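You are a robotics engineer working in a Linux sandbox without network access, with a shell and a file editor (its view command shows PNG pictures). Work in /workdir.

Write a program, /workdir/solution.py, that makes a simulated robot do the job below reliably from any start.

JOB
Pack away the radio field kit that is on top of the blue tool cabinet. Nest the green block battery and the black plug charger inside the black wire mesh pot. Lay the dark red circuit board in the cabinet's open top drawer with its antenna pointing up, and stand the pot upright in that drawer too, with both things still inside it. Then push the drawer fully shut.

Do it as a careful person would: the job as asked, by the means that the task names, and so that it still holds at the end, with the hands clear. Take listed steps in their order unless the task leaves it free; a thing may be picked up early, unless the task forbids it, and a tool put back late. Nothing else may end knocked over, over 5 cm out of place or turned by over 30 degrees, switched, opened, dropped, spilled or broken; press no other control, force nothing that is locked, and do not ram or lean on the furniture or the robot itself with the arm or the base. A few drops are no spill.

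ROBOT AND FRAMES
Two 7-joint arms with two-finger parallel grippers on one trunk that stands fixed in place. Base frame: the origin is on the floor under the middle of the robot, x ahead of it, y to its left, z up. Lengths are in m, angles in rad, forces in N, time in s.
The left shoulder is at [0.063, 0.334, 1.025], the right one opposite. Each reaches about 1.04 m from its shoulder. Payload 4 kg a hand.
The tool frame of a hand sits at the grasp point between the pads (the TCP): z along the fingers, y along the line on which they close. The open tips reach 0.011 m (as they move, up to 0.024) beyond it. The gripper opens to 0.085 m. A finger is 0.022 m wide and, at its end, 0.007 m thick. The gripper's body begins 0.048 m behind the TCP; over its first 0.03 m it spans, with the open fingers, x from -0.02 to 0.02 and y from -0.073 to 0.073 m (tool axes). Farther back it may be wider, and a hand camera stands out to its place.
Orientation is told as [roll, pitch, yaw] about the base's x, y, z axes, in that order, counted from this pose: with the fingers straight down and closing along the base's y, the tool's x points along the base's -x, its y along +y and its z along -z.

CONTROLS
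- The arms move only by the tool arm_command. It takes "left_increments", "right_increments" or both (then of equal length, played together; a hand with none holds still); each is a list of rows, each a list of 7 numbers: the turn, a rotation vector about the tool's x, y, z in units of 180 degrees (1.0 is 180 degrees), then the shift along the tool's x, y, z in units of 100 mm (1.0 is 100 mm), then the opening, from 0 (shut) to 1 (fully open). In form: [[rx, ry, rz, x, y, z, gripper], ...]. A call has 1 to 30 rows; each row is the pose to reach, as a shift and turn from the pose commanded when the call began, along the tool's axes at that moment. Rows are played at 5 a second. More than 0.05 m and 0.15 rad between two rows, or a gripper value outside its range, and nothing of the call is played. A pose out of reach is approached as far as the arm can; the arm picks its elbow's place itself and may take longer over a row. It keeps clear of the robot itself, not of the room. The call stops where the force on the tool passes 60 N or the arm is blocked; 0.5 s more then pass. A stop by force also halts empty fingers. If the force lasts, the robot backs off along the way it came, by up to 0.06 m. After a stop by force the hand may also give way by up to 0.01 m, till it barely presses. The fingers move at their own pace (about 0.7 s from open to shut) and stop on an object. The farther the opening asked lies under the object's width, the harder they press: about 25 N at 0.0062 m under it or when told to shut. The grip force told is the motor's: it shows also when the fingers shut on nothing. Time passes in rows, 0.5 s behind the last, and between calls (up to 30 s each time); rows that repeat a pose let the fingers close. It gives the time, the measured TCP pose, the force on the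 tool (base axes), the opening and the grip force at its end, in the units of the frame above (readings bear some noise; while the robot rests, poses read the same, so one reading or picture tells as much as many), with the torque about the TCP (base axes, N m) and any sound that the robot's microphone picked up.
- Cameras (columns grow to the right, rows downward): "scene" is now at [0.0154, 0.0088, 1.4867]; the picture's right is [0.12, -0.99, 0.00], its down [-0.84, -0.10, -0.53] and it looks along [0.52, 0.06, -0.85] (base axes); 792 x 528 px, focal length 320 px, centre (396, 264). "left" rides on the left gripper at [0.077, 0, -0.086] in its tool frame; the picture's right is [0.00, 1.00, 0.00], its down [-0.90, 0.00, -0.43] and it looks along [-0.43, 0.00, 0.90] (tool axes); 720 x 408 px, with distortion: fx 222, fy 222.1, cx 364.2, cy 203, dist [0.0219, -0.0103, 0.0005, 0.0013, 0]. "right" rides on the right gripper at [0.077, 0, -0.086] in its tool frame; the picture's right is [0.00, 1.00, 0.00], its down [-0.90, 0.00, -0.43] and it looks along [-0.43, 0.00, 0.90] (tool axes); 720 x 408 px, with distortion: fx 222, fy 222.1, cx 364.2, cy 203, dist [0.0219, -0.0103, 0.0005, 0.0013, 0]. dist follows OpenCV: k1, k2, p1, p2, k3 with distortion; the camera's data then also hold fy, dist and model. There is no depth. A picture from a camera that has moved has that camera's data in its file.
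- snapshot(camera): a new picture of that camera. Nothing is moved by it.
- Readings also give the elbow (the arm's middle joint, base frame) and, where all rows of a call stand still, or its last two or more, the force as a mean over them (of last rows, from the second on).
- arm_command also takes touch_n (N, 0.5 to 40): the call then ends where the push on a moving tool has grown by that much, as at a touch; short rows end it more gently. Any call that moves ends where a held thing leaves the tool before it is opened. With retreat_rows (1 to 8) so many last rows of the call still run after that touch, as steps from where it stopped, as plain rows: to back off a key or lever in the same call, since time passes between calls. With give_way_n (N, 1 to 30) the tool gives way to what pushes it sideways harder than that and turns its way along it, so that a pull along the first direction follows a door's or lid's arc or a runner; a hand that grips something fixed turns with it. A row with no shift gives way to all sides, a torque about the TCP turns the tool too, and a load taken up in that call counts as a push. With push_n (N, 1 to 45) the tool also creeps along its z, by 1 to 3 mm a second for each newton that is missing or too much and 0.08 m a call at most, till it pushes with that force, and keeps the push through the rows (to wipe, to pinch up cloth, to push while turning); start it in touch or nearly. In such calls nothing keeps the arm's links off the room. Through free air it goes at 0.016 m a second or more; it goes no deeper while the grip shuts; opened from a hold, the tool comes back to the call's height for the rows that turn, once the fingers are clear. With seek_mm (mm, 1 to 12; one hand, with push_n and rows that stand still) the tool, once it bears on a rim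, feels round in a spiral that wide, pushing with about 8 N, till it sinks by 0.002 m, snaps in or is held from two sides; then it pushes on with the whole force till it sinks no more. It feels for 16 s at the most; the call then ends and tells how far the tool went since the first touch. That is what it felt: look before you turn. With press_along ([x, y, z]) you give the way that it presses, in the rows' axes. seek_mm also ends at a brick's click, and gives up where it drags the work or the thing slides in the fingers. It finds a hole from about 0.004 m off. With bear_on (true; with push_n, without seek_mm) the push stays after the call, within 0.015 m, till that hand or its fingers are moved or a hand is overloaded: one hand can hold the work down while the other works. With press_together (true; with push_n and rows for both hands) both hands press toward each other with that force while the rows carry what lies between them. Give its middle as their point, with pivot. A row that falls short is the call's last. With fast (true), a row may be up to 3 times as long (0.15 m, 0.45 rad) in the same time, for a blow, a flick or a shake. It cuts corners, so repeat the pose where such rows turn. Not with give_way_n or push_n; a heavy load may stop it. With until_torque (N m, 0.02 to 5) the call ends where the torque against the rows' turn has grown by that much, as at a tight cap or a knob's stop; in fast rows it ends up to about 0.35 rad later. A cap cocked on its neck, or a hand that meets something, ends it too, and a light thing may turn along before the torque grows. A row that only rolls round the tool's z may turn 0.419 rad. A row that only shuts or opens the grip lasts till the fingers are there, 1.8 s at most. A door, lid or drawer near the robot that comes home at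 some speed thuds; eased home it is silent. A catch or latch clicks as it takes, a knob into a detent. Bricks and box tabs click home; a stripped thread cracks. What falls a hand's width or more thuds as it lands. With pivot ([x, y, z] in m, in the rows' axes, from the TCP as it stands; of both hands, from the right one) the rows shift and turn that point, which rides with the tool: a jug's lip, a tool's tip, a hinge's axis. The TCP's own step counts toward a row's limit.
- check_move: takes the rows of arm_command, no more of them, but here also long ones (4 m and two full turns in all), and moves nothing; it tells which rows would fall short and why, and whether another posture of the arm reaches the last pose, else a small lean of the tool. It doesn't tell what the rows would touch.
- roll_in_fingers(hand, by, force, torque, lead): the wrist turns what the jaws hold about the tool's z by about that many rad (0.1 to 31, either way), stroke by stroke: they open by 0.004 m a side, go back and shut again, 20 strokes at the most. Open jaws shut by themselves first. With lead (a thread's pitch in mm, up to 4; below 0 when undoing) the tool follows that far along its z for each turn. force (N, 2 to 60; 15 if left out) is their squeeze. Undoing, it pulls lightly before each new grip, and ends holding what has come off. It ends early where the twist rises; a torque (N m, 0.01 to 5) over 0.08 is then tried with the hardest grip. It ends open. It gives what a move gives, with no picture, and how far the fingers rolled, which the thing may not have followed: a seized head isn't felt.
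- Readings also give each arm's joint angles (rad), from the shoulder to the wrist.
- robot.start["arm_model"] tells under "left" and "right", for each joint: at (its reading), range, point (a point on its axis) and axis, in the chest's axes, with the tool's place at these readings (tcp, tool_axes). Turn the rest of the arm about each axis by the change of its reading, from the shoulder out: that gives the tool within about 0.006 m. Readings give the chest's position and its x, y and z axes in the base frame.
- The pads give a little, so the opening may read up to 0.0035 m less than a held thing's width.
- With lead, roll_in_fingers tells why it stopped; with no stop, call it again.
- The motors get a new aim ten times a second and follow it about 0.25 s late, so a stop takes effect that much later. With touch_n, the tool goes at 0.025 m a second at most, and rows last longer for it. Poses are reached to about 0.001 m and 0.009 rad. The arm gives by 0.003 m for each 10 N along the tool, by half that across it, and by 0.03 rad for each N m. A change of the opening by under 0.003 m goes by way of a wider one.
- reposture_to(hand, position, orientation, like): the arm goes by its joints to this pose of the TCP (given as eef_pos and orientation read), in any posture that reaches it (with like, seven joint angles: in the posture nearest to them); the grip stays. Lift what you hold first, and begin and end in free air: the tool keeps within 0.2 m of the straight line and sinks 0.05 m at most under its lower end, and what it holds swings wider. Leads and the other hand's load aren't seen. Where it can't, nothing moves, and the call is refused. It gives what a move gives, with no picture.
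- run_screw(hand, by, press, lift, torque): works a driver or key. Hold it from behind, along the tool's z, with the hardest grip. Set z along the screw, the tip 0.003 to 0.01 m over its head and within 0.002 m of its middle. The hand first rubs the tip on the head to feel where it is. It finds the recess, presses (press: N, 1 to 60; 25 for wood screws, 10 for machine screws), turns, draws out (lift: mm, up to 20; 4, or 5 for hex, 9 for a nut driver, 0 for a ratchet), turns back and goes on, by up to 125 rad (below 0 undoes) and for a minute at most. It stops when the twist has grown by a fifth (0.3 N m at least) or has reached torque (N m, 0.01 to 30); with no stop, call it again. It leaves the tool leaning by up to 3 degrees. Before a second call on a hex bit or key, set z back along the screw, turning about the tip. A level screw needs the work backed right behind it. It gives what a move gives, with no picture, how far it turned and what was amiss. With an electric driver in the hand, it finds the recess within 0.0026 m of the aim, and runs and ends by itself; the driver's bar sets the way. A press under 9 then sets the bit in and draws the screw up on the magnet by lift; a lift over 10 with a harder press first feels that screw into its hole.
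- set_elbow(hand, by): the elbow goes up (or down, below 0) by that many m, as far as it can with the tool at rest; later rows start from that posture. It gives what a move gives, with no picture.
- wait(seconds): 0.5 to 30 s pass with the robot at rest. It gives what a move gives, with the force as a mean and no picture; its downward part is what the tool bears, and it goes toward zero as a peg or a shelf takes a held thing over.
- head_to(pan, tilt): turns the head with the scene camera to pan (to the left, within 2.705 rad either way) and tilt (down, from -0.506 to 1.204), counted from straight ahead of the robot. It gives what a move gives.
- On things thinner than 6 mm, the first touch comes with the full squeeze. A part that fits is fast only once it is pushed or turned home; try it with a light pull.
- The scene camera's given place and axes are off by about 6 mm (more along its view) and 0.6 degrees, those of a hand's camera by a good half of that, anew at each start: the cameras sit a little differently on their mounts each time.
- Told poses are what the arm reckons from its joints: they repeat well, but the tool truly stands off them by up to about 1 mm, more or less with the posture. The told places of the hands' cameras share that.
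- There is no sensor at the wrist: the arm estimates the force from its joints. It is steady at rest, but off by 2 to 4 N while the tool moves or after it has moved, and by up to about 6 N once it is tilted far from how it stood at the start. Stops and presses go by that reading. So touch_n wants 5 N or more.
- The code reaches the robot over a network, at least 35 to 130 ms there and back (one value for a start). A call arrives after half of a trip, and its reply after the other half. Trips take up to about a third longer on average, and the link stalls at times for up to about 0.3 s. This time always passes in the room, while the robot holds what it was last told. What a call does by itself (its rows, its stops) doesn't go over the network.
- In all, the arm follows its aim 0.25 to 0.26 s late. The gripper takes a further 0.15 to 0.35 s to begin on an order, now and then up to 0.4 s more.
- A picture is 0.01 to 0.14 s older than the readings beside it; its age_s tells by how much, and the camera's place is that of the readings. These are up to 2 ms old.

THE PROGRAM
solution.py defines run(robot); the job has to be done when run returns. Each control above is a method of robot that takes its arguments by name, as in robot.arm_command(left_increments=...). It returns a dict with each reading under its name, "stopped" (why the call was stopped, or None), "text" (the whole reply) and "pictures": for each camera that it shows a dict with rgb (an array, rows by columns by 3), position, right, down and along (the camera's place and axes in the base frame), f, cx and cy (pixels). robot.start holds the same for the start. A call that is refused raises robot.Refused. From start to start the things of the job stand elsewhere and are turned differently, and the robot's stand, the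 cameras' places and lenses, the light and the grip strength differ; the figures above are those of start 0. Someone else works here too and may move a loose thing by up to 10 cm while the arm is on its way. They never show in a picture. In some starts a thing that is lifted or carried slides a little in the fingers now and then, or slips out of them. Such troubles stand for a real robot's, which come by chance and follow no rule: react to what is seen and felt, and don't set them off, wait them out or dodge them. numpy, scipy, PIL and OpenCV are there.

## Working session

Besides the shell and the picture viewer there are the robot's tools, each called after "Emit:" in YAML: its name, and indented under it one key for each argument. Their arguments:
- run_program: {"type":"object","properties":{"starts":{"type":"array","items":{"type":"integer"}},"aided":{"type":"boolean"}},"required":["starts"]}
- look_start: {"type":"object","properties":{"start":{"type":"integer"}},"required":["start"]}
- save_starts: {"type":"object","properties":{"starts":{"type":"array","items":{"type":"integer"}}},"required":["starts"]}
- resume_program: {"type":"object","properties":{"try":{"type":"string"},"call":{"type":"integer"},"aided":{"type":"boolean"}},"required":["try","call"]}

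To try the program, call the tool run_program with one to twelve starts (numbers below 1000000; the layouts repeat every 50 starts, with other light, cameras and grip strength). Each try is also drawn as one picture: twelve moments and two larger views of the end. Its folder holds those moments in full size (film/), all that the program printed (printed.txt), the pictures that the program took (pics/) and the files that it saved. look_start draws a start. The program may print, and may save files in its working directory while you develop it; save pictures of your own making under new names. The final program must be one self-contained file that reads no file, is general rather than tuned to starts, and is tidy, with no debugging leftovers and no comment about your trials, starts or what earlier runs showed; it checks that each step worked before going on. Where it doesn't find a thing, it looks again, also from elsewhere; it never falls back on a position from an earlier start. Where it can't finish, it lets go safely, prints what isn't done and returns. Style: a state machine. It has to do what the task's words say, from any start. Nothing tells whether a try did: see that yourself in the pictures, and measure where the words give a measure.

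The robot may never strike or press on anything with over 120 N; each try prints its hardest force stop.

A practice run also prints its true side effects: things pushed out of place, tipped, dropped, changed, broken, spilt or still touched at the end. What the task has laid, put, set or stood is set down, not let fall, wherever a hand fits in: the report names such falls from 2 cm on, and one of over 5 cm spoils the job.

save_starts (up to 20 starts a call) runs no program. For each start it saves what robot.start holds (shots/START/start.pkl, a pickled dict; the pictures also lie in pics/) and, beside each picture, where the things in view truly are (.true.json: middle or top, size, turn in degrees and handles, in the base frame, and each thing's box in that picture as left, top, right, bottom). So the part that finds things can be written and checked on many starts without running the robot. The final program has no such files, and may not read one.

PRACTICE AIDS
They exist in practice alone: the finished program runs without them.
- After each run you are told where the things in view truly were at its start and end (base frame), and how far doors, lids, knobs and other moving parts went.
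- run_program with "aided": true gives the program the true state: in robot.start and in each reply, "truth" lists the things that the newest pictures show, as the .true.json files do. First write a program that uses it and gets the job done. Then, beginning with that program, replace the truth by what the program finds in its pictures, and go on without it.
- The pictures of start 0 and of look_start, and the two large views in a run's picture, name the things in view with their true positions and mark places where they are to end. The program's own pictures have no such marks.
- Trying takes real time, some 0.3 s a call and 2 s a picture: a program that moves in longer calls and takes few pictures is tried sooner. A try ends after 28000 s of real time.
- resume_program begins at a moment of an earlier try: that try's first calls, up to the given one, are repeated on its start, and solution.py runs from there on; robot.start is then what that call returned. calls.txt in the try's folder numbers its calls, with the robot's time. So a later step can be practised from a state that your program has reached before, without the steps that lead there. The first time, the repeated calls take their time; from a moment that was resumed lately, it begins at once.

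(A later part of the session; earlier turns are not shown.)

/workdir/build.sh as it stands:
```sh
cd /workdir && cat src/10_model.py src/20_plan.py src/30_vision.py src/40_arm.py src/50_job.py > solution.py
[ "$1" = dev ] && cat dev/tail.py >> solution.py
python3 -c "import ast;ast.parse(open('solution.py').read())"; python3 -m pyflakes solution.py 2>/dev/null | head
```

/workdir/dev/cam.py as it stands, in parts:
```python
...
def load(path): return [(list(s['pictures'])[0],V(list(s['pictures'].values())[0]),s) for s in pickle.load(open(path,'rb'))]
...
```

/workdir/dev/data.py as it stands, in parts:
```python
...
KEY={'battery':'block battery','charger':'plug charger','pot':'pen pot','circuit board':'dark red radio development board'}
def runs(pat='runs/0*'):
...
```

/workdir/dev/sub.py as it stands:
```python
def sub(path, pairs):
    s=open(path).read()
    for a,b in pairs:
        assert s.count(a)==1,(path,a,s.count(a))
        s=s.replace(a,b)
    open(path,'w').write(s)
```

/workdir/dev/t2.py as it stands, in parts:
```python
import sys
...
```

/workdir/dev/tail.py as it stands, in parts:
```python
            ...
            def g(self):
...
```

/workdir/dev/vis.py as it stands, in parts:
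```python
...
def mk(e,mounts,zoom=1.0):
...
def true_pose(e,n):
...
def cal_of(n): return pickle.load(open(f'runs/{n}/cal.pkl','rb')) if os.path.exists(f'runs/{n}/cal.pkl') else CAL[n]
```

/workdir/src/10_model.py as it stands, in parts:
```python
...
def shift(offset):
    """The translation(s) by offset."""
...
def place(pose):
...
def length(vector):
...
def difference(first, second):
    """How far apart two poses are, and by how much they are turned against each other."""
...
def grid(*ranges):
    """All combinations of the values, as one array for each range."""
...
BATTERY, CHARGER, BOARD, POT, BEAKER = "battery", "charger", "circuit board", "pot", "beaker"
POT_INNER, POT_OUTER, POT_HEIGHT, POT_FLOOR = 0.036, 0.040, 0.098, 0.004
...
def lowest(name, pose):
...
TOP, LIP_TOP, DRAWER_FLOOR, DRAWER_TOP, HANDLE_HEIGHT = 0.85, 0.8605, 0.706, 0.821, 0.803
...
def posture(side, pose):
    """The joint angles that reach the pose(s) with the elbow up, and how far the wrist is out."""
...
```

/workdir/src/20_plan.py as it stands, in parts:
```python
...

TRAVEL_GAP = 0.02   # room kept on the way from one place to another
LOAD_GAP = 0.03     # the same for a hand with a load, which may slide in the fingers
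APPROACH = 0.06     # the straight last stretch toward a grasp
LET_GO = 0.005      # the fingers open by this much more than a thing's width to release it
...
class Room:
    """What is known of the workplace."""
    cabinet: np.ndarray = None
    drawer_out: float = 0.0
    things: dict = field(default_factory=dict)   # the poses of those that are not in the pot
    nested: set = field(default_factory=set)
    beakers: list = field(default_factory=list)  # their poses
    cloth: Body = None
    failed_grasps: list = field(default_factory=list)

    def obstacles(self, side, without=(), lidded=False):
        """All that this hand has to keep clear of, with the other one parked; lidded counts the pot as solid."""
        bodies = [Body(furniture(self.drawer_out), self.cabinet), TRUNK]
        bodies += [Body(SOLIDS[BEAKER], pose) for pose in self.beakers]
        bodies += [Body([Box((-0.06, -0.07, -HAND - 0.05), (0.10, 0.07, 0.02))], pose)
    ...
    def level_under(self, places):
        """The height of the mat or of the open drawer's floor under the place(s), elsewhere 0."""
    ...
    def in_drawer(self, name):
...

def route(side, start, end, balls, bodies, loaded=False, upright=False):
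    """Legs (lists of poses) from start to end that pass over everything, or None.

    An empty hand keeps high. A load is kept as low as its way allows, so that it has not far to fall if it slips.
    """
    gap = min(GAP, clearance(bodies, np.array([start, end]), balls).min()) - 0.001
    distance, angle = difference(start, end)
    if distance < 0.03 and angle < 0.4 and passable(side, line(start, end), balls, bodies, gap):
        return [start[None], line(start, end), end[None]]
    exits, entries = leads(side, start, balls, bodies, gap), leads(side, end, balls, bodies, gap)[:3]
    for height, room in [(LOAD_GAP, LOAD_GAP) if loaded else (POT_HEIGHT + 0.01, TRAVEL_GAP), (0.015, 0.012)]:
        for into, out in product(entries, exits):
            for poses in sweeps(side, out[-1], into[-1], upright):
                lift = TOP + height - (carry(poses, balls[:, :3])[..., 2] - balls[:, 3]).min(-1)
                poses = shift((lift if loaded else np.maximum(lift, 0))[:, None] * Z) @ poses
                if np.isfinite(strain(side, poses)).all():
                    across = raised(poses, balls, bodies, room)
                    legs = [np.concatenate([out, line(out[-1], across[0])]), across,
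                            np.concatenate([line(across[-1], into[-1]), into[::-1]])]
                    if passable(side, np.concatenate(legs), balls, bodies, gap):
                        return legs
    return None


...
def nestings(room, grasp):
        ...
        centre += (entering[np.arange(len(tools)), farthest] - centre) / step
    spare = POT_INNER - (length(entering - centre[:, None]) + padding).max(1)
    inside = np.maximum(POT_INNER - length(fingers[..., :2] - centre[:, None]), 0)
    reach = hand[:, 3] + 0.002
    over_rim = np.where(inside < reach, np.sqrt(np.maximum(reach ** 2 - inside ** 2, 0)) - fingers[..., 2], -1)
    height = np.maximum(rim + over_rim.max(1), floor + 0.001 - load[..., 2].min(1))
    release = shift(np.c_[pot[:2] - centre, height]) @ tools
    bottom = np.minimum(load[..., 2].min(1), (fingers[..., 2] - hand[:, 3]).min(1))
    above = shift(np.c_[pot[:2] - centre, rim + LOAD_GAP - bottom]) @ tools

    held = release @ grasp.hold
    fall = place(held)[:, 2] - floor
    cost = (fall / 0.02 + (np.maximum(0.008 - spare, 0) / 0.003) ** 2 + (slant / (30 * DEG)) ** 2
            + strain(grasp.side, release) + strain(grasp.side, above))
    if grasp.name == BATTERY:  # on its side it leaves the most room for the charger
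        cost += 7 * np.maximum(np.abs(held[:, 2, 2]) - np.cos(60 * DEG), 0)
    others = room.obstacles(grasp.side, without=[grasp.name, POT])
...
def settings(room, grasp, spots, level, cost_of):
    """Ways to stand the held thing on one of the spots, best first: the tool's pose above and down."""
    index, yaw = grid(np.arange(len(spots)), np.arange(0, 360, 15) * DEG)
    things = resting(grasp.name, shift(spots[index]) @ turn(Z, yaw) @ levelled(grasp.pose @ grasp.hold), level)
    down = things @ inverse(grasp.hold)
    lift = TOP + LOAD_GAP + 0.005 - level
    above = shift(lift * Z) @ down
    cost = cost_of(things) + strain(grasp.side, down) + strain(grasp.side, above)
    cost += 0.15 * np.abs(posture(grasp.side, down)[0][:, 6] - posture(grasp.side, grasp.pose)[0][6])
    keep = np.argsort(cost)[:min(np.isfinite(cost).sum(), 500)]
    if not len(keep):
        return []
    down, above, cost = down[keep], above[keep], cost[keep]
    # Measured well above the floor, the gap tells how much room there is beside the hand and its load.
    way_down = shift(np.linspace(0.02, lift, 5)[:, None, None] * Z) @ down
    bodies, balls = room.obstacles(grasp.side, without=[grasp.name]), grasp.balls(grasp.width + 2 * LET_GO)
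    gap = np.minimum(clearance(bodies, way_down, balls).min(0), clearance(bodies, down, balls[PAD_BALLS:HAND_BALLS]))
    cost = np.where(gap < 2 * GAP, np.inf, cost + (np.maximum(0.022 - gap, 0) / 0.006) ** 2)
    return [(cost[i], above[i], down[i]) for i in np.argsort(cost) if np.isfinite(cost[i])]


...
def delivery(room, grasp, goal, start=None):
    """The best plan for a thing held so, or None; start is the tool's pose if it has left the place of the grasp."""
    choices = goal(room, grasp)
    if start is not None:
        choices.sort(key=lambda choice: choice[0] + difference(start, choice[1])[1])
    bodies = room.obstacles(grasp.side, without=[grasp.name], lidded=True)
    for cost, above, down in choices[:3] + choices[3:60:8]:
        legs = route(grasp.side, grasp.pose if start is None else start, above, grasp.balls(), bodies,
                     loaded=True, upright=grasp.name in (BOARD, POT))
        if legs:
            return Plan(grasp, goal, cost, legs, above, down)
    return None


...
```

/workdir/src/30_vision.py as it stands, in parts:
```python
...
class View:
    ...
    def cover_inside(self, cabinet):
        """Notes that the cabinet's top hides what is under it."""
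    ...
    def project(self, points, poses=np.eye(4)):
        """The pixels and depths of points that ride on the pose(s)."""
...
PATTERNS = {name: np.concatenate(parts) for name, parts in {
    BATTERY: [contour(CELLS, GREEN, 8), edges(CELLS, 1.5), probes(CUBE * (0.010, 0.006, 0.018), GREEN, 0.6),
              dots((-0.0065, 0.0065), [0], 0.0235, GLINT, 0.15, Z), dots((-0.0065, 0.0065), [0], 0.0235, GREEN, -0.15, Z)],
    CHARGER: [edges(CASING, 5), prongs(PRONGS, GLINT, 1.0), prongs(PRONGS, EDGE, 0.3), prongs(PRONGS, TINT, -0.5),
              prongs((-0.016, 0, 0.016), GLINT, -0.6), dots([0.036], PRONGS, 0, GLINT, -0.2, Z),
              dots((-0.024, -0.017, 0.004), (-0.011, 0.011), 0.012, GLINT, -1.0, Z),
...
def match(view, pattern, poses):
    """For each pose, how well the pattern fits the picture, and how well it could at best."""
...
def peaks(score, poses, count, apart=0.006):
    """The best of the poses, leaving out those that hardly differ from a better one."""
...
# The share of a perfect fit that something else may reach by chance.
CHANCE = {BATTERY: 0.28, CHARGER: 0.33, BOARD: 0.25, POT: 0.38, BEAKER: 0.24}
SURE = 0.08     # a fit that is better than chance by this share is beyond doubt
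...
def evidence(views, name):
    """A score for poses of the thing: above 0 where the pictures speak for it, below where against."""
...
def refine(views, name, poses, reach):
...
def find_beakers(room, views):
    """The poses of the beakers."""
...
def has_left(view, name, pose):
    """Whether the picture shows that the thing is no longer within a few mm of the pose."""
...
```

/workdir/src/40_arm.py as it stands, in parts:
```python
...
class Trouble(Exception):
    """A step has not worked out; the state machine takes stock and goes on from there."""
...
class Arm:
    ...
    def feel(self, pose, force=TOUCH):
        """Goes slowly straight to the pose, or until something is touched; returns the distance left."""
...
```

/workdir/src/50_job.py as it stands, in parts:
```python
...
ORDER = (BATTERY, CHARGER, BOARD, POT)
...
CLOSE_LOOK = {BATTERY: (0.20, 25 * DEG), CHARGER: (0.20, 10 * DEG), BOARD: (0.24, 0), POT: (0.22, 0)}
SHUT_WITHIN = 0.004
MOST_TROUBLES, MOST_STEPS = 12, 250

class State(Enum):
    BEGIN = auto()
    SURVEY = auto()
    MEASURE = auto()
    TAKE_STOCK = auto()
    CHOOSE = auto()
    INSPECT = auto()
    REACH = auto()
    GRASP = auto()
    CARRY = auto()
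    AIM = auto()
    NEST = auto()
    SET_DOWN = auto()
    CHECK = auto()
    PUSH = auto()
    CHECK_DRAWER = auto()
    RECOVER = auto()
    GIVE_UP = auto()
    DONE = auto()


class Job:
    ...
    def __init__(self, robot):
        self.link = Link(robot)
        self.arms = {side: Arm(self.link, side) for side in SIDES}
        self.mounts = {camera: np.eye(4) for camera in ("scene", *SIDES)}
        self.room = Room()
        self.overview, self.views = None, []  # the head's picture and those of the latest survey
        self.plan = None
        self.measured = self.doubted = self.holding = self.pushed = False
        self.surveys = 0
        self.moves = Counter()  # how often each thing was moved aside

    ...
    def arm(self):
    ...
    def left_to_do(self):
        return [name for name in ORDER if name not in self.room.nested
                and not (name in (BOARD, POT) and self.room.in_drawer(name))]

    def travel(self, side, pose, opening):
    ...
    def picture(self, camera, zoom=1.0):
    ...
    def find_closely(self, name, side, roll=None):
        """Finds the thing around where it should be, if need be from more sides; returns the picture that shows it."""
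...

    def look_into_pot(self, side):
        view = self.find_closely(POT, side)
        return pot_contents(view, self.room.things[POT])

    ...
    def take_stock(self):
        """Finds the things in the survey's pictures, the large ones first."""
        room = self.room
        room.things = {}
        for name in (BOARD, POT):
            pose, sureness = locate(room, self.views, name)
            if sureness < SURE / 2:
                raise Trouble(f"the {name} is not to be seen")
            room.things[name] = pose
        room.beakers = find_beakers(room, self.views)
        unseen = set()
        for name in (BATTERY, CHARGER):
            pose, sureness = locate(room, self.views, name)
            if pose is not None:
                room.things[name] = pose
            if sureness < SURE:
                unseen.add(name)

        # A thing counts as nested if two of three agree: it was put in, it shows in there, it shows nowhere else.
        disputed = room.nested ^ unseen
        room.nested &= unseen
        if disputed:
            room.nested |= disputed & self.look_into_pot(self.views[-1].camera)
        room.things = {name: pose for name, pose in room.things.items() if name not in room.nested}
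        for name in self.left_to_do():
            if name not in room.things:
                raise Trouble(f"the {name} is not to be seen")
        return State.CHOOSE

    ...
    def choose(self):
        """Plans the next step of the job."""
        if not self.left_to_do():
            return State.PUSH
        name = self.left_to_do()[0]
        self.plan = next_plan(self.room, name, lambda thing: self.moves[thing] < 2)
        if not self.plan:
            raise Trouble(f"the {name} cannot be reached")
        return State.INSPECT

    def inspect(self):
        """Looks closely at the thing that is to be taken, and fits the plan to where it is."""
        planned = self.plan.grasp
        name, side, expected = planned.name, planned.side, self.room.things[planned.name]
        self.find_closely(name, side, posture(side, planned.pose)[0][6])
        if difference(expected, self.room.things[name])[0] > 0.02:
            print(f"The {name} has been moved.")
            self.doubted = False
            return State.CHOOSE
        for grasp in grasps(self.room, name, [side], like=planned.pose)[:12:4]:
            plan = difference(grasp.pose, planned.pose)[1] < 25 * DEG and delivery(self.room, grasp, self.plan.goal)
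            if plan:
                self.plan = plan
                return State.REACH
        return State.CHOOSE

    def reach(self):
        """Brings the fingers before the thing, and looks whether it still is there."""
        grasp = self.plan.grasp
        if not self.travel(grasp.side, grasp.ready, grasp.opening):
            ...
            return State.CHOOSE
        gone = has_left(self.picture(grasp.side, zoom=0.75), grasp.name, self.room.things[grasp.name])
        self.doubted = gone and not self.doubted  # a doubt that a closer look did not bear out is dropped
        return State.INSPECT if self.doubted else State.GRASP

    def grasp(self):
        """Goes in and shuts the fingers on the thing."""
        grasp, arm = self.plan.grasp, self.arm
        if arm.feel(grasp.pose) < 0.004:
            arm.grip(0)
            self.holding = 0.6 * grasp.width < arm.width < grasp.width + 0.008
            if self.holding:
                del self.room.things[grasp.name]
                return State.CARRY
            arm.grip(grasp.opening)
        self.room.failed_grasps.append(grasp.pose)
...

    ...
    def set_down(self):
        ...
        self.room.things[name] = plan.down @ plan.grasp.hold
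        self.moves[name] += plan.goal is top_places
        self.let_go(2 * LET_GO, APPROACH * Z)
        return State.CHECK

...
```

```bash
cd /workdir && cat dev/data.py && cat > dev/w7.py <<'EOF'
# pot fit: true vs best false, in single close views
exec(open('dev/vis.py').read())
for n,L in runs():
    cab,M=cal_of(n)[:2] if len(cal_of(n))==2 else cal_of(n)[:2]
    o=[]
    for i,e in enumerate(L):
        if e['cam']=='scene' or e.get('holding') or KEY[POT] not in e['truth']: continue
        T=true_pose(e,POT);v=mk(e,M);v.cover_inside(cab)
        px,d=v.project(place(T)[None]);
        if d[0]>0.3 or length(px[0]-v.centre)>40: continue
        level=lowest(POT,T)
        x,y=grid(np.arange(-.14,.14,.005),np.arange(-.14,.14,.005));P=shift(np.c_[x,y,0*x])@T
        r=Room(cab,0.2);P=P[r.level_under(place(P))>0.5]
        f=lambda Q:(lambda m:m[0]/np.maximum(m[1],1e-6))(match(v,PATTERNS[POT],Q))
        t=refine([v],POT,T[None],0.006)[0]
        far=P[length(place(P)-place(T))>0.025];Q,s=refine([v],POT,peaks(evidence([v],POT),far,20),0.006);Q=Q[length(place(Q)-place(T))>0.02]
        o.append('%.2f/%.2f'%(f(t)[0],f(Q[:1])[0]))
    print(n,' '.join(o),flush=True)
EOF
time python3 dev/w7.py
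```

```text
import pickle,glob,numpy as np,cv2
KEY={'battery':'block battery','charger':'plug charger','pot':'pen pot','circuit board':'dark red radio development board'}
def runs(pat='runs/0*'):
    for f in sorted(glob.glob(pat+'/log.pkl')): yield f.split('/')[1],pickle.load(open(f,'rb'))
def sheet(ims,cols,path='v/a.png'):
    ims=list(ims)
    while len(ims)%cols: ims.append(0*ims[0])
    cv2.imwrite(path,np.vstack([np.hstack(ims[i:i+cols]) for i in range(0,len(ims),cols)])[...,::-1])
def crop(rgb,c,r,size=240,label='',gamma=0.7):
    M=np.array([[2*r/size,0,c[0]-r],[0,2*r/size,c[1]-r]],float)
    im=cv2.warpAffine(rgb,M,(size,size),flags=cv2.INTER_CUBIC|cv2.WARP_INVERSE_MAP);im=(255*(im/255.)**gamma).astype(np.uint8)
    cv2.putText(im,label,(2,12),0,0.42,(255,255,0));return im
009_start0 0.57/0.65 0.72/0.64
010_start23 
010_start26 0.76/0.77 0.76/0.61
010_start28 0.79/0.37 0.72/0.39 0.90/0.70 0.90/0.69
010_start3 0.76/1.12 0.74/1.12
010_start32 0.71/0.36 0.70/0.39 0.93/0.58
010_start9 0.85/0.42 0.80/0.18 0.95/0.63 1.04/0.78
014_start125 
014_start162 0.61/0.55 0.70/0.56
014_start213 0.61/1.22 0.81/0.46
014_start251 0.69/0.00 0.66/0.84
014_start322 0.68/0.75 0.70/0.45 0.70/0.01
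014_start386 0.59/0.39 0.66/0.24 0.79/0.90
014_start429 0.73/0.38 0.69/0.40
014_start469 0.64/0.42 0.74/1.38 0.79/0.64 0.77/0.84
014_start530 0.69/0.47 0.52/-0.02
014_start567 0.64/0.26 0.64/0.28 0.70/0.59 0.72/0.61
014_start608 0.80/0.36 0.82/0.23
014_start73 0.75/0.39 0.68/0.35
015_start50 0.61/0.34 0.67/0.46 0.75/0.26 0.76/0.41
015_start75 0.82/0.55 0.82/0.84 0.81/0.71 0.88/0.00
016_start109 0.69/0.20 0.70/0.20 0.76/0.00 0.74/0.33 0.72/-0.13 0.94/0.00
016_start136 0.79/0.34 0.73/-0.12 0.73/0.79 0.73/0.43
016_start162 0.75/0.43 0.64/0.45 0.76/0.43 0.79/0.43
016_start28 0.73/0.20 0.77/0.42 0.77/0.77 0.94/0.78 0.76/0.00
016_start322 0.76/0.43 0.69/0.72 0.70/0.01 0.69/0.41 0.74/0.41 0.80/0.44 0.81/0.52
016_start530 0.70/0.50 0.52/0.33 0.70/0.31 0.53/0.29 0.68/0.20 0.50/0.62 0.67/0.00
016_start567 0.81/0.27 0.80/0.32 0.72/-0.04 0.63/0.46
016_start73 0.74/0.30 0.71/0.45 0.72/0.47 0.80/0.48
real	1m55.635s
user	3m17.128s
sys	0m5.209s
```

```bash
cd /workdir && cat > dev/w7.py <<'EOF'
# pot sureness: true vs best false, in single close views
exec(open('dev/vis.py').read())
res={0.38:[],0.32:[]}
for n,L in runs('runs/01[456]*'):
    cab,M=cal_of(n)[:2]
    for i,e in enumerate(L):
        if e['cam']=='scene' or e.get('holding') or KEY[POT] not in e['truth']: continue
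        T=true_pose(e,POT);v=mk(e,M);v.cover_inside(cab)
        px,d=v.project(place(T)[None]);
        if d[0]>0.3 or length(px[0]-v.centre)>40: continue
        x,y=grid(np.arange(-.14,.14,.005),np.arange(-.14,.14,.005));P=shift(np.c_[x,y,0*x])@T
        r=Room(cab,0.2);P=P[r.level_under(place(P))>0.5]
        for c in res:
            CHANCE[POT]=c
            f=lambda Q:(evidence([v],POT)(Q)-0.15)/(1+match(v,PATTERNS[POT],Q)[1])
            t=refine([v],POT,T[None],0.006)[0]
            far=P[length(place(P)-place(T))>0.025];Q,s=refine([v],POT,peaks(evidence([v],POT),far,20),0.006);Q=Q[length(place(Q)-place(T))>0.02]
            res[c].append((f(t)[0],f(Q[:1])[0]))
for c,r in res.items():
    r=np.array(r);print(c,len(r),'true low',np.sort(r[:,0])[:6].round(3),'false high',np.sort(r[:,1])[::-1][:8].round(3),'margin',np.sort(r[:,0]-r[:,1])[:5].round(3))
EOF
time python3 dev/w7.py
```

```text
0.38 77 true low [0.054 0.066 0.068 0.077 0.12  0.132] false high [ 0.041  0.011 -0.001 -0.008 -0.025 -0.025 -0.03  -0.033] margin [0.169 0.173 0.177 0.177 0.184]
0.32 77 true low [0.099 0.111 0.113 0.122 0.165 0.177] false high [ 0.062  0.028  0.015  0.013  0.009  0.009  0.002 -0.007] margin [0.181 0.184 0.197 0.201 0.207]
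real	1m40.812s
user	2m48.947s
sys	0m4.021s
```

```bash
cd /workdir && cat dev/moved.py; for r in 010 014 015 016; do python3 dev/moved.py $r; done 2>&1 | cut -c1-200 | head -80
```

```text
import pickle,glob,sys,numpy as np
K={'block battery':'battery','plug charger':'charger','pen pot':'pot','dark red radio development board':'circuit board'}
for f in sorted(glob.glob(f'runs/{sys.argv[1]}*/log.pkl')):
    L=pickle.load(open(f,'rb'))
    for k,n in K.items():
        last=None
        for i,e in enumerate(L):
            t=e['truth'].get(k)
            if not t or n in e['nested'] or e['stack'][0]=='check_drawer': continue
            c=np.array(t['centre'])
            if last is not None and np.linalg.norm(c-last)>0.003 and not (e.get('name')==n and e['stack'][0] in('check','aim')):
                print(f[5:-8],i,e['stack'][0],'target',e.get('name'),'moved',n,np.round((c-last)*1000))
            last=c
010_start23 7 check_hold target battery moved battery [ 4.  3. 19.]
010_start26 6 check_hold target battery moved battery [ 0.  0. 21.]
010_start26 7 carry target battery moved battery [ 84.  -5. 101.]
010_start26 9 look target battery moved battery [  -5.   -7. -133.]
010_start26 11 check_hold target charger moved charger [ 1.  0. 21.]
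010_start26 12 carry target charger moved charger [ -98. -146.  112.]
010_start26 14 look target charger moved charger [  -8.    8. -112.]
010_start26 9 look target battery moved pot [-4.  1.  0.]
010_start26 20 check_hold target pot moved pot [ 3. -2. 20.]
010_start26 21 check_hold target pot moved pot [-172.   60.    6.]
010_start26 22 set_down target pot moved pot [   0.   -1. -170.]
010_start26 23 find_drawer target None moved pot [207.   0.   0.]
010_start26 16 check_hold target circuit board moved circuit board [ 0. -2. 19.]
010_start26 17 check_hold target circuit board moved circuit board [-150.   67.    7.]
010_start26 18 set_down target circuit board moved circuit board [  -1.    0. -170.]
010_start26 23 find_drawer target None moved circuit board [205.   0.   0.]
010_start28 6 check_hold target battery moved battery [ 0.  1. 19.]
010_start28 7 carry target battery moved battery [-165. -133.  103.]
010_start28 9 look target battery moved battery [  15.    1. -133.]
010_start28 11 check_hold target charger moved charger [ 1. -1. 20.]
010_start28 12 look target charger moved charger [-180.    0.  -20.]
010_start28 17 check_hold target charger moved charger [-1.  2. 21.]
010_start28 18 look target charger moved charger [-39.  -1. -21.]
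010_start28 23 check_hold target charger moved charger [ 2.  2. 19.]
010_start28 24 check_hold target charger moved charger [  -4. -124.    5.]
010_start28 25 set_down target charger moved charger [ -1.   0. -24.]
010_start28 27 check_hold target charger moved charger [ 0.  0. 18.]
010_start28 28 carry target charger moved charger [  45. -181.  122.]
010_start28 30 look target charger moved charger [   2.    4. -101.]
010_start28 9 look target battery moved pot [3. 3. 0.]
010_start28 36 check_hold target pot moved pot [ 1.  0. 21.]
010_start28 37 check_hold target pot moved pot [-164.   39.    6.]
010_start28 38 set_down target pot moved pot [   0.    0. -171.]
010_start28 39 find_drawer target None moved pot [207.   0.   0.]
010_start28 32 check_hold target circuit board moved circuit board [ 1.  0. 19.]
010_start28 33 check_hold target circuit board moved circuit board [-171.   23.    6.]
010_start28 34 set_down target circuit board moved circuit board [   2.   -1. -169.]
010_start28 39 find_drawer target None moved circuit board [205.   1.   0.]
010_start3 6 check_hold target battery moved battery [ 0.  0. 20.]
010_start3 7 carry target battery moved battery [170. 147.  98.]
010_start3 9 look target battery moved battery [ -14.   15. -113.]
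010_start3 11 check_hold target charger moved charger [-1.  0. 20.]
010_start3 12 carry target charger moved charger [ 254. -107.  123.]
010_start3 14 look target charger moved charger [   3.   -1. -120.]
010_start3 9 look target battery moved pot [ 7. -1.  0.]
010_start3 20 check_hold target pot moved pot [ 0. -2. 22.]
010_start3 21 check_hold target pot moved pot [-346.  -20.    1.]
010_start3 22 set_down target pot moved pot [   0.   -2. -167.]
010_start3 23 find_drawer target None moved pot [208.   0.   0.]
010_start3 16 check_hold target circuit board moved circuit board [ 0.  0. 20.]
010_start3 17 check_hold target circuit board moved circuit board [-190.   33.    5.]
010_start3 18 set_down target circuit board moved circuit board [   0.   -1. -169.]
010_start3 23 find_drawer target None moved circuit board [205.   0.   0.]
010_start32 7 check_hold target battery moved battery [ 2.  4. 19.]
010_start32 8 check_hold target battery moved battery [-184.   94.    6.]
010_start32 9 set_down target battery moved battery [ -1.  -1. -25.]
010_start32 11 check_hold target battery moved battery [-1.  1. 20.]
010_start32 12 carry target battery moved battery [   9. -275.   98.]
010_start32 14 look target battery moved battery [   4.   11. -129.]
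010_start32 26 check_hold target charger moved charger [ 0.  0. 20.]
010_start32 27 carry target charger moved charger [ -94. -110.  107.]
010_start32 29 look target charger moved charger [   3.   -2. -106.]
010_start32 35 check_hold target pot moved pot [ 1. -1. 20.]
010_start32 36 check_hold target pot moved pot [-154.   45.    5.]
010_start32 37 set_down target pot moved pot [  -1.    0. -169.]
010_start32 38 find_drawer target None moved pot [207.   0.   0.]
010_start32 31 check_hold target circuit board moved circuit board [-1.  0. 20.]
010_start32 32 check_hold target circuit board moved circuit board [-175.   81.    4.]
010_start32 33 set_down target circuit board moved circuit board [   0.    0. -168.]
010_start32 38 find_drawer target None moved circuit board [205.   0.   0.]
010_start9 10 check_hold target battery moved battery [ 1.  1. 20.]
010_start9 11 carry target battery moved battery [-70. 304. 104.]
010_start9 13 look target battery moved battery [ -21.    2. -134.]
010_start9 15 check_hold target charger moved charger [ 1.  0. 20.]
010_start9 16 carry target charger moved charger [-82. 178. 121.]
010_start9 18 look target charger moved charger [   5.   -5. -117.]
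010_start9 6 check_hold target pot moved pot [ 1.  0. 20.]
010_start9 7 check_hold target pot moved pot [ 12. 285.   5.]
010_start9 8 set_down target pot moved pot [ -1.   1. -25.]
010_start9 24 check_hold target pot moved pot [ 1. -2. 21.]
```

```bash
cd /workdir && cat > dev/moved2.py <<'EOF'
# horizontal moves >12mm of things that are not being held, per run
import pickle,glob,sys,numpy as np
K={'block battery':'battery','plug charger':'charger','pen pot':'pot','dark red radio development board':'circuit board'}
for f in sorted(sum([glob.glob(f'runs/{a}*/log.pkl') for a in sys.argv[1:]],[])):
    L=pickle.load(open(f,'rb'));o=[]
    for k,n in K.items():
        last=None
        for i,e in enumerate(L):
            t=e['truth'].get(k)
            if not t or n in e['nested'] or e['stack'][0]=='check_drawer': continue
            c=np.array(t['centre'])
            if last is not None and np.linalg.norm(c-last)>0.012 and not (e.get('name')==n and e['stack'][0] in('check','aim')):
                o.append((i,f"{i} {e['stack'][0]}({str(e.get('name'))[:3]}) {n[:3]} {np.round((c-last)*1000).astype(int)} t{t['tilt']:.0f}"))
            last=c
    print(f[5:-8],'; '.join(x for _,x in sorted(o)))
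EOF
python3 dev/moved2.py 015 016; python3 - <<'EOF'
import pickle
L=pickle.load(open('/workdir/runs/016_start28/log.pkl','rb'))
print(list(L[4]['known']))
EOF
```

```text
015_start50 
015_start75 5 inspect(bat) pot [ 23 -20   0] t0
016_start109 
016_start136 7 survey(bat) bat [-29 -30   0] t0
016_start162 18 survey(cir) cir [-39   7   0] t0
016_start28 12 inspect(cha) cha [-14 -56   0] t0
016_start322 
016_start530 
016_start567 
016_start73 8 survey(bat) bat [-199   65    0] t0
['block battery', 'pen pot', 'plug charger', 'dark red radio development board', 'top tool cabinet drawer inside', 'top tool cabinet drawer', 'TARE key', 'stub antenna', 'radio module', 'blue dust cloth', 'empty beaker', 'beaker of nuts', 'parts scale', 'hot plate switch', 'hot plate heat knob']
```

```bash
cd /workdir && cat > dev/slips.py <<'EOF'
import pickle,glob,sys,numpy as np
for f in sorted(sum([glob.glob(f'runs/{a}*/calls.pkl') for a in sys.argv[1:]],[])):
    C=pickle.load(open(f,'rb'));g=None
    for i,c in enumerate(C):
        r=c[2]
        if len(c)>3 and c[3]=='grasp': g=r
        s=r.get('stopped')
        if s and ('left the' in s or 'leav' in s or 'lost' in s or 'touch_n' not in c[1]):
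            side=max(('left','right'),key=lambda k:np.linalg.norm(np.array(r[k+'_eef_pos'])-g[k+'_eef_pos'])) if g else 'left'
            print(f[5:-10],i,c[3] if len(c)>3 else '',s[:80],'| since grasp',g and np.round((np.array(r[side+'_eef_pos'])-g[side+'_eef_pos'])*1000),g and round(r['clock']-g['clock'],1),'w',g and g[side+'_grip_width'],r[side+'_grip_width'])
EOF
python3 dev/slips.py 015 016
```

```text
016_start136 32 carry stopped in row 10 (left hand): the held thing left the tool; the commanded pose  | since grasp [-49. -47.  94.] 4.5 w 0.0177 0.0
016_start162 109 carry stopped in row 8 (right hand): the held thing left the tool; the commanded pose  | since grasp [-104.    2.   50.] 3.5 w 0.0604 0.0
016_start28 110 carry stopped in row 6 (right hand): the held thing left the tool; the commanded pose  | since grasp [ 0.  1. 49.] 2.1 w 0.0605 0.0
016_start73 46 recover stopped in row 2 (right hand): the held thing left the tool; the commanded pose  | since grasp [-207.   77.   18.] 19.8 w 0.0176 0.0
```

```bash
cd /workdir && cp -r src dev/src_016 && python3 - <<'EOF'
import sys; sys.path.insert(0,'dev')
from sub import sub
sub('src/30_vision.py',[("POT: 0.38, BEAKER","POT: 0.32, BEAKER")])
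sub('src/20_plan.py',[
("""TRAVEL_GAP = 0.02   # room kept on the way from one place to another
LOAD_GAP = 0.03     # the same for a hand with a load, which may slide in the fingers
""","""TRAVEL_GAP = 0.03   # room kept on the way from one place to another
"""),
("""    nested: set = field(default_factory=set)
""","""    nested: set = field(default_factory=set)     # the names of those that are
    stowed: set = field(default_factory=set)     # and of those that have been set down in the drawer
"""),
("""def route(side, start, end, balls, bodies, loaded=False, upright=False):
    \"\"\"Legs (lists of poses) from start to end that pass over everything, or None.

    An empty hand keeps high. A load is kept as low as its way allows, so that it has not far to fall if it slips.
    \"\"\"""","""def route(side, start, end, balls, bodies, upright=False):
    \"\"\"Legs (lists of poses) from start to end that pass over everything, or None.

    A load that has to stay upright is kept as low as its way allows. Any other way leads high
    enough to clear the pot wherever it stands.
    \"\"\""""),
("""    for height, room in [(LOAD_GAP, LOAD_GAP) if loaded else (POT_HEIGHT + 0.01, TRAVEL_GAP), (0.015, 0.012)]:
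""","""    for height, room in ((TRAVEL_GAP if upright else POT_HEIGHT + 0.02, TRAVEL_GAP), (0.015, 0.012)):
"""),
("(lift if loaded else np.maximum(lift, 0))","(lift if upright else np.maximum(lift, 0))"),
("rim + LOAD_GAP - bottom","rim + TRAVEL_GAP - bottom"),
("lift = TOP + LOAD_GAP + 0.005 - level","lift = TOP + TRAVEL_GAP + 0.005 - level"),
("""                     loaded=True, upright=grasp.name in (BOARD, POT))""","""                     upright=grasp.name in (BOARD, POT))"""),
])
sub('src/50_job.py',[
("""SHUT_WITHIN = 0.004
""","""NEARBY = 0.22  # a thing no farther than this from a grasp may get in its way if it is moved
SHUT_WITHIN = 0.004
"""),
("""    REACH = auto()
""","""    REACH = auto()
    LOOK_AGAIN = auto()
"""),
("""        self.measured = self.doubted = self.holding = self.pushed = False
""","""        self.measured = self.holding = self.pushed = False
        self.doubted, self.confirmed = [], set()  # things that seem to have been moved, and that only seemed so
"""),
("""        return [name for name in ORDER if name not in self.room.nested
                and not (name in (BOARD, POT) and self.room.in_drawer(name))]
""","""        return [name for name in ORDER if name not in self.room.nested | self.room.stowed]
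"""),
("""    def look_into_pot(self, side):""","""    def doubts(self, view):
        \"\"\"Notes the things at and near the planned grasp that the picture does not show in their places.\"\"\"
        self.doubted = [name for name, pose in self.room.things.items()
                        if name not in self.confirmed and difference(pose, self.plan.grasp.pose)[0] < NEARBY
                        and has_left(view, name, pose)]
        return self.doubted

    def look_into_pot(self, side):"""),
("""        room.beakers = find_beakers(room, self.views)
""","""        room.stowed = set(filter(room.in_drawer, room.stowed))
        room.beakers = find_beakers(room, self.views)
"""),
("""        if not self.plan:
            raise Trouble(f"the {name} cannot be reached")
        return State.INSPECT
""","""        if self.plan:
            return State.INSPECT
        if name in (BOARD, POT) and self.room.in_drawer(name):  # it came to rest there, out of reach
            self.room.stowed.add(name)
            return State.CHOOSE
        raise Trouble(f"the {name} cannot be reached")
"""),
("""        self.find_closely(name, side, posture(side, planned.pose)[0][6])
        if difference(expected, self.room.things[name])[0] > 0.02:
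            print(f"The {name} has been moved.")
            self.doubted = False
            return State.CHOOSE
""","""        view = self.find_closely(name, side, posture(side, planned.pose)[0][6])
        if difference(expected, self.room.things[name])[0] > 0.02:
            print(f"The {name} has been moved.")
            return State.CHOOSE
        if self.doubts(view):
            return State.LOOK_AGAIN
"""),
("""        \"\"\"Brings the fingers before the thing, and looks whether it still is there.\"\"\"""",
 """        \"\"\"Brings the fingers before the thing, and looks whether all is still as it was.\"\"\""""),
("""        gone = has_left(self.picture(grasp.side, zoom=0.75), grasp.name, self.room.things[grasp.name])
        self.doubted = gone and not self.doubted  # a doubt that a closer look did not bear out is dropped
        return State.INSPECT if self.doubted else State.GRASP
""","""        return State.LOOK_AGAIN if self.doubts(self.picture(grasp.side, zoom=0.75)) else State.GRASP

    def look_again(self):
        \"\"\"Finds anew the things that seem to have been moved.\"\"\"
        for name in self.doubted:
            expected = self.room.things[name]
            self.find_closely(name, self.plan.grasp.side)
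            if difference(expected, self.room.things[name])[0] > 0.005:
                print(f"The {name} has been moved.")
            else:
                self.confirmed.add(name)
        return State.CHOOSE
"""),
("""        grasp, arm = self.plan.grasp, self.arm
        if arm.feel(grasp.pose) < 0.004:""","""        grasp, arm = self.plan.grasp, self.arm
        self.confirmed.clear()
        if arm.feel(grasp.pose) < 0.004:"""),
("""        self.moves[name] += plan.goal is top_places
""","""        if plan.goal is top_places:
            self.moves[name] += 1
        else:
            self.room.stowed.add(name)
"""),
])
EOF
grep -n LOAD_GAP src/*; sh build.sh dev; (python3 dev/t2.py $(seq 0 19) > /tmp/t2a.txt 2>&1 & OMP_NUM_THREADS=1 python3 dev/t2.py $(seq 20 39) > /tmp/t2b.txt 2>&1; wait); grep -c . /tmp/t2a.txt /tmp/t2b.txt; grep -h "NONE\|MOVE\|None\|Error" /tmp/t2a.txt /tmp/t2b.txt | cut -c1-250
```

```text
/tmp/t2a.txt:20
/tmp/t2b.txt:20
 1 | bat r c11 t45 >c5 t45 MOVE[-0.17  0.16] | bat r c0 t38 >c6 t10 | cha r c6 t45 >c5 t10 | cir r c0 t8 >c1 t8 | pot r c0 t8 >c1 t8 | push l 30 27s
 9 | pot l c1 t30 >c3 t30 MOVE[-0.17  0.24] | bat l c0 t45 >c6 t15 | cha l c0 t38 >c9 t20 | cir r c3 t15 >c3 t15 | pot l c1 t15 >c1 t15 | push r 30 19s
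12 | bat r c0 t45 >c4 t0 | cha l c8 t10 >c1 t7 MOVE[-0.15  0.26] | cha l c0 t38 >c6 t15 | cir r c0 t15 >c1 t15 | pot r c0 t0 >c1 t0 | push l 20 51s
13 | bat l c0 t38 >c5 t15 | cha r c12 t60 >c4 t60 MOVE[-0.12  0.26] | cha l c0 t30 >c6 t15 | cir r c0 t0 >c1 t0 | pot l c0 t15 >c1 t15 | push r 30 22s
18 | bat l c12 t47 >c2 t45 MOVE[-0.17  0.26] | bat l c0 t38 >c5 t10 | cha r c0 t30 >c8 t25 | cir r c0 t8 >c1 t8 | pot l c0 t8 >c1 t8 | push r 30 23s
22 | pot l c1 t23 >c5 t23 MOVE[-0.17 -0.02] | bat l c0 t30 >c7 t30 | cha l c2 t38 >c10 t30 | cir r c0 t15 >c1 t15 | pot r c1 t15 >c1 t15 | push l 30 21s
23 | bat r c28 t55 >c6 t52 MOVE[-0.17  0.18] | bat l c0 t45 >c7 t25 | cha l c0 t38 >c10 t30 | cir r c3 t23 >c2 t23 | pot r c1 t23 >c1 t23 | push l 30 19s
25 | bat r c23 t68 >c2 t68 MOVE[-0.17  0.24] | bat l c0 t30 >c5 t15 | cha r c3 t60 >c8 t15 | cir r c0 t8 >c1 t8 | pot l c0 t15 >c1 t15 | push l 30 28s
28 | bat r c0 t45 >c5 t10 | cha l c11 t23 >c1 t23 MOVE[-0.15  0.26] | cha r c0 t45 >c5 t15 | cir r c0 t8 >c1 t8 | pot r c0 t8 >c1 t7 | push l 20 20s
32 | bat r c11 t68 >c2 t67 MOVE[-0.15  0.26] | bat r c0 t45 >c5 t10 | cha r c5 t17 >c10 t20 | cir r c0 t7 >c1 t7 | pot r c0 t7 >c1 t7 | push l 20 27s
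36 | bat l c3 t31 >c7 t30 | cha l c20 t45 >c2 t45 MOVE[-0.17  0.26] | cha r c0 t38 >c7 t20 | cir r c0 t8 >c1 t8 | pot r c1 t15 >c1 t15 | push l 30 23s
```

```bash
cd /workdir && python3 - <<'EOF'
import sys; sys.path.insert(0,'dev')
from sub import sub
sub('src/50_job.py',[
("""        return [name for name in ORDER if name not in self.room.nested | self.room.stowed]
""","""        done = self.room.nested | set(filter(self.room.in_drawer, self.room.stowed))
        return [name for name in ORDER if name not in done]
"""),
("""        room.stowed = set(filter(room.in_drawer, room.stowed))
""",""),
("""                del self.room.things[grasp.name]
""","""                del self.room.things[grasp.name]
                self.room.stowed.discard(grasp.name)
"""),
])
EOF
sh build.sh dev
```

```text
(no output)
```

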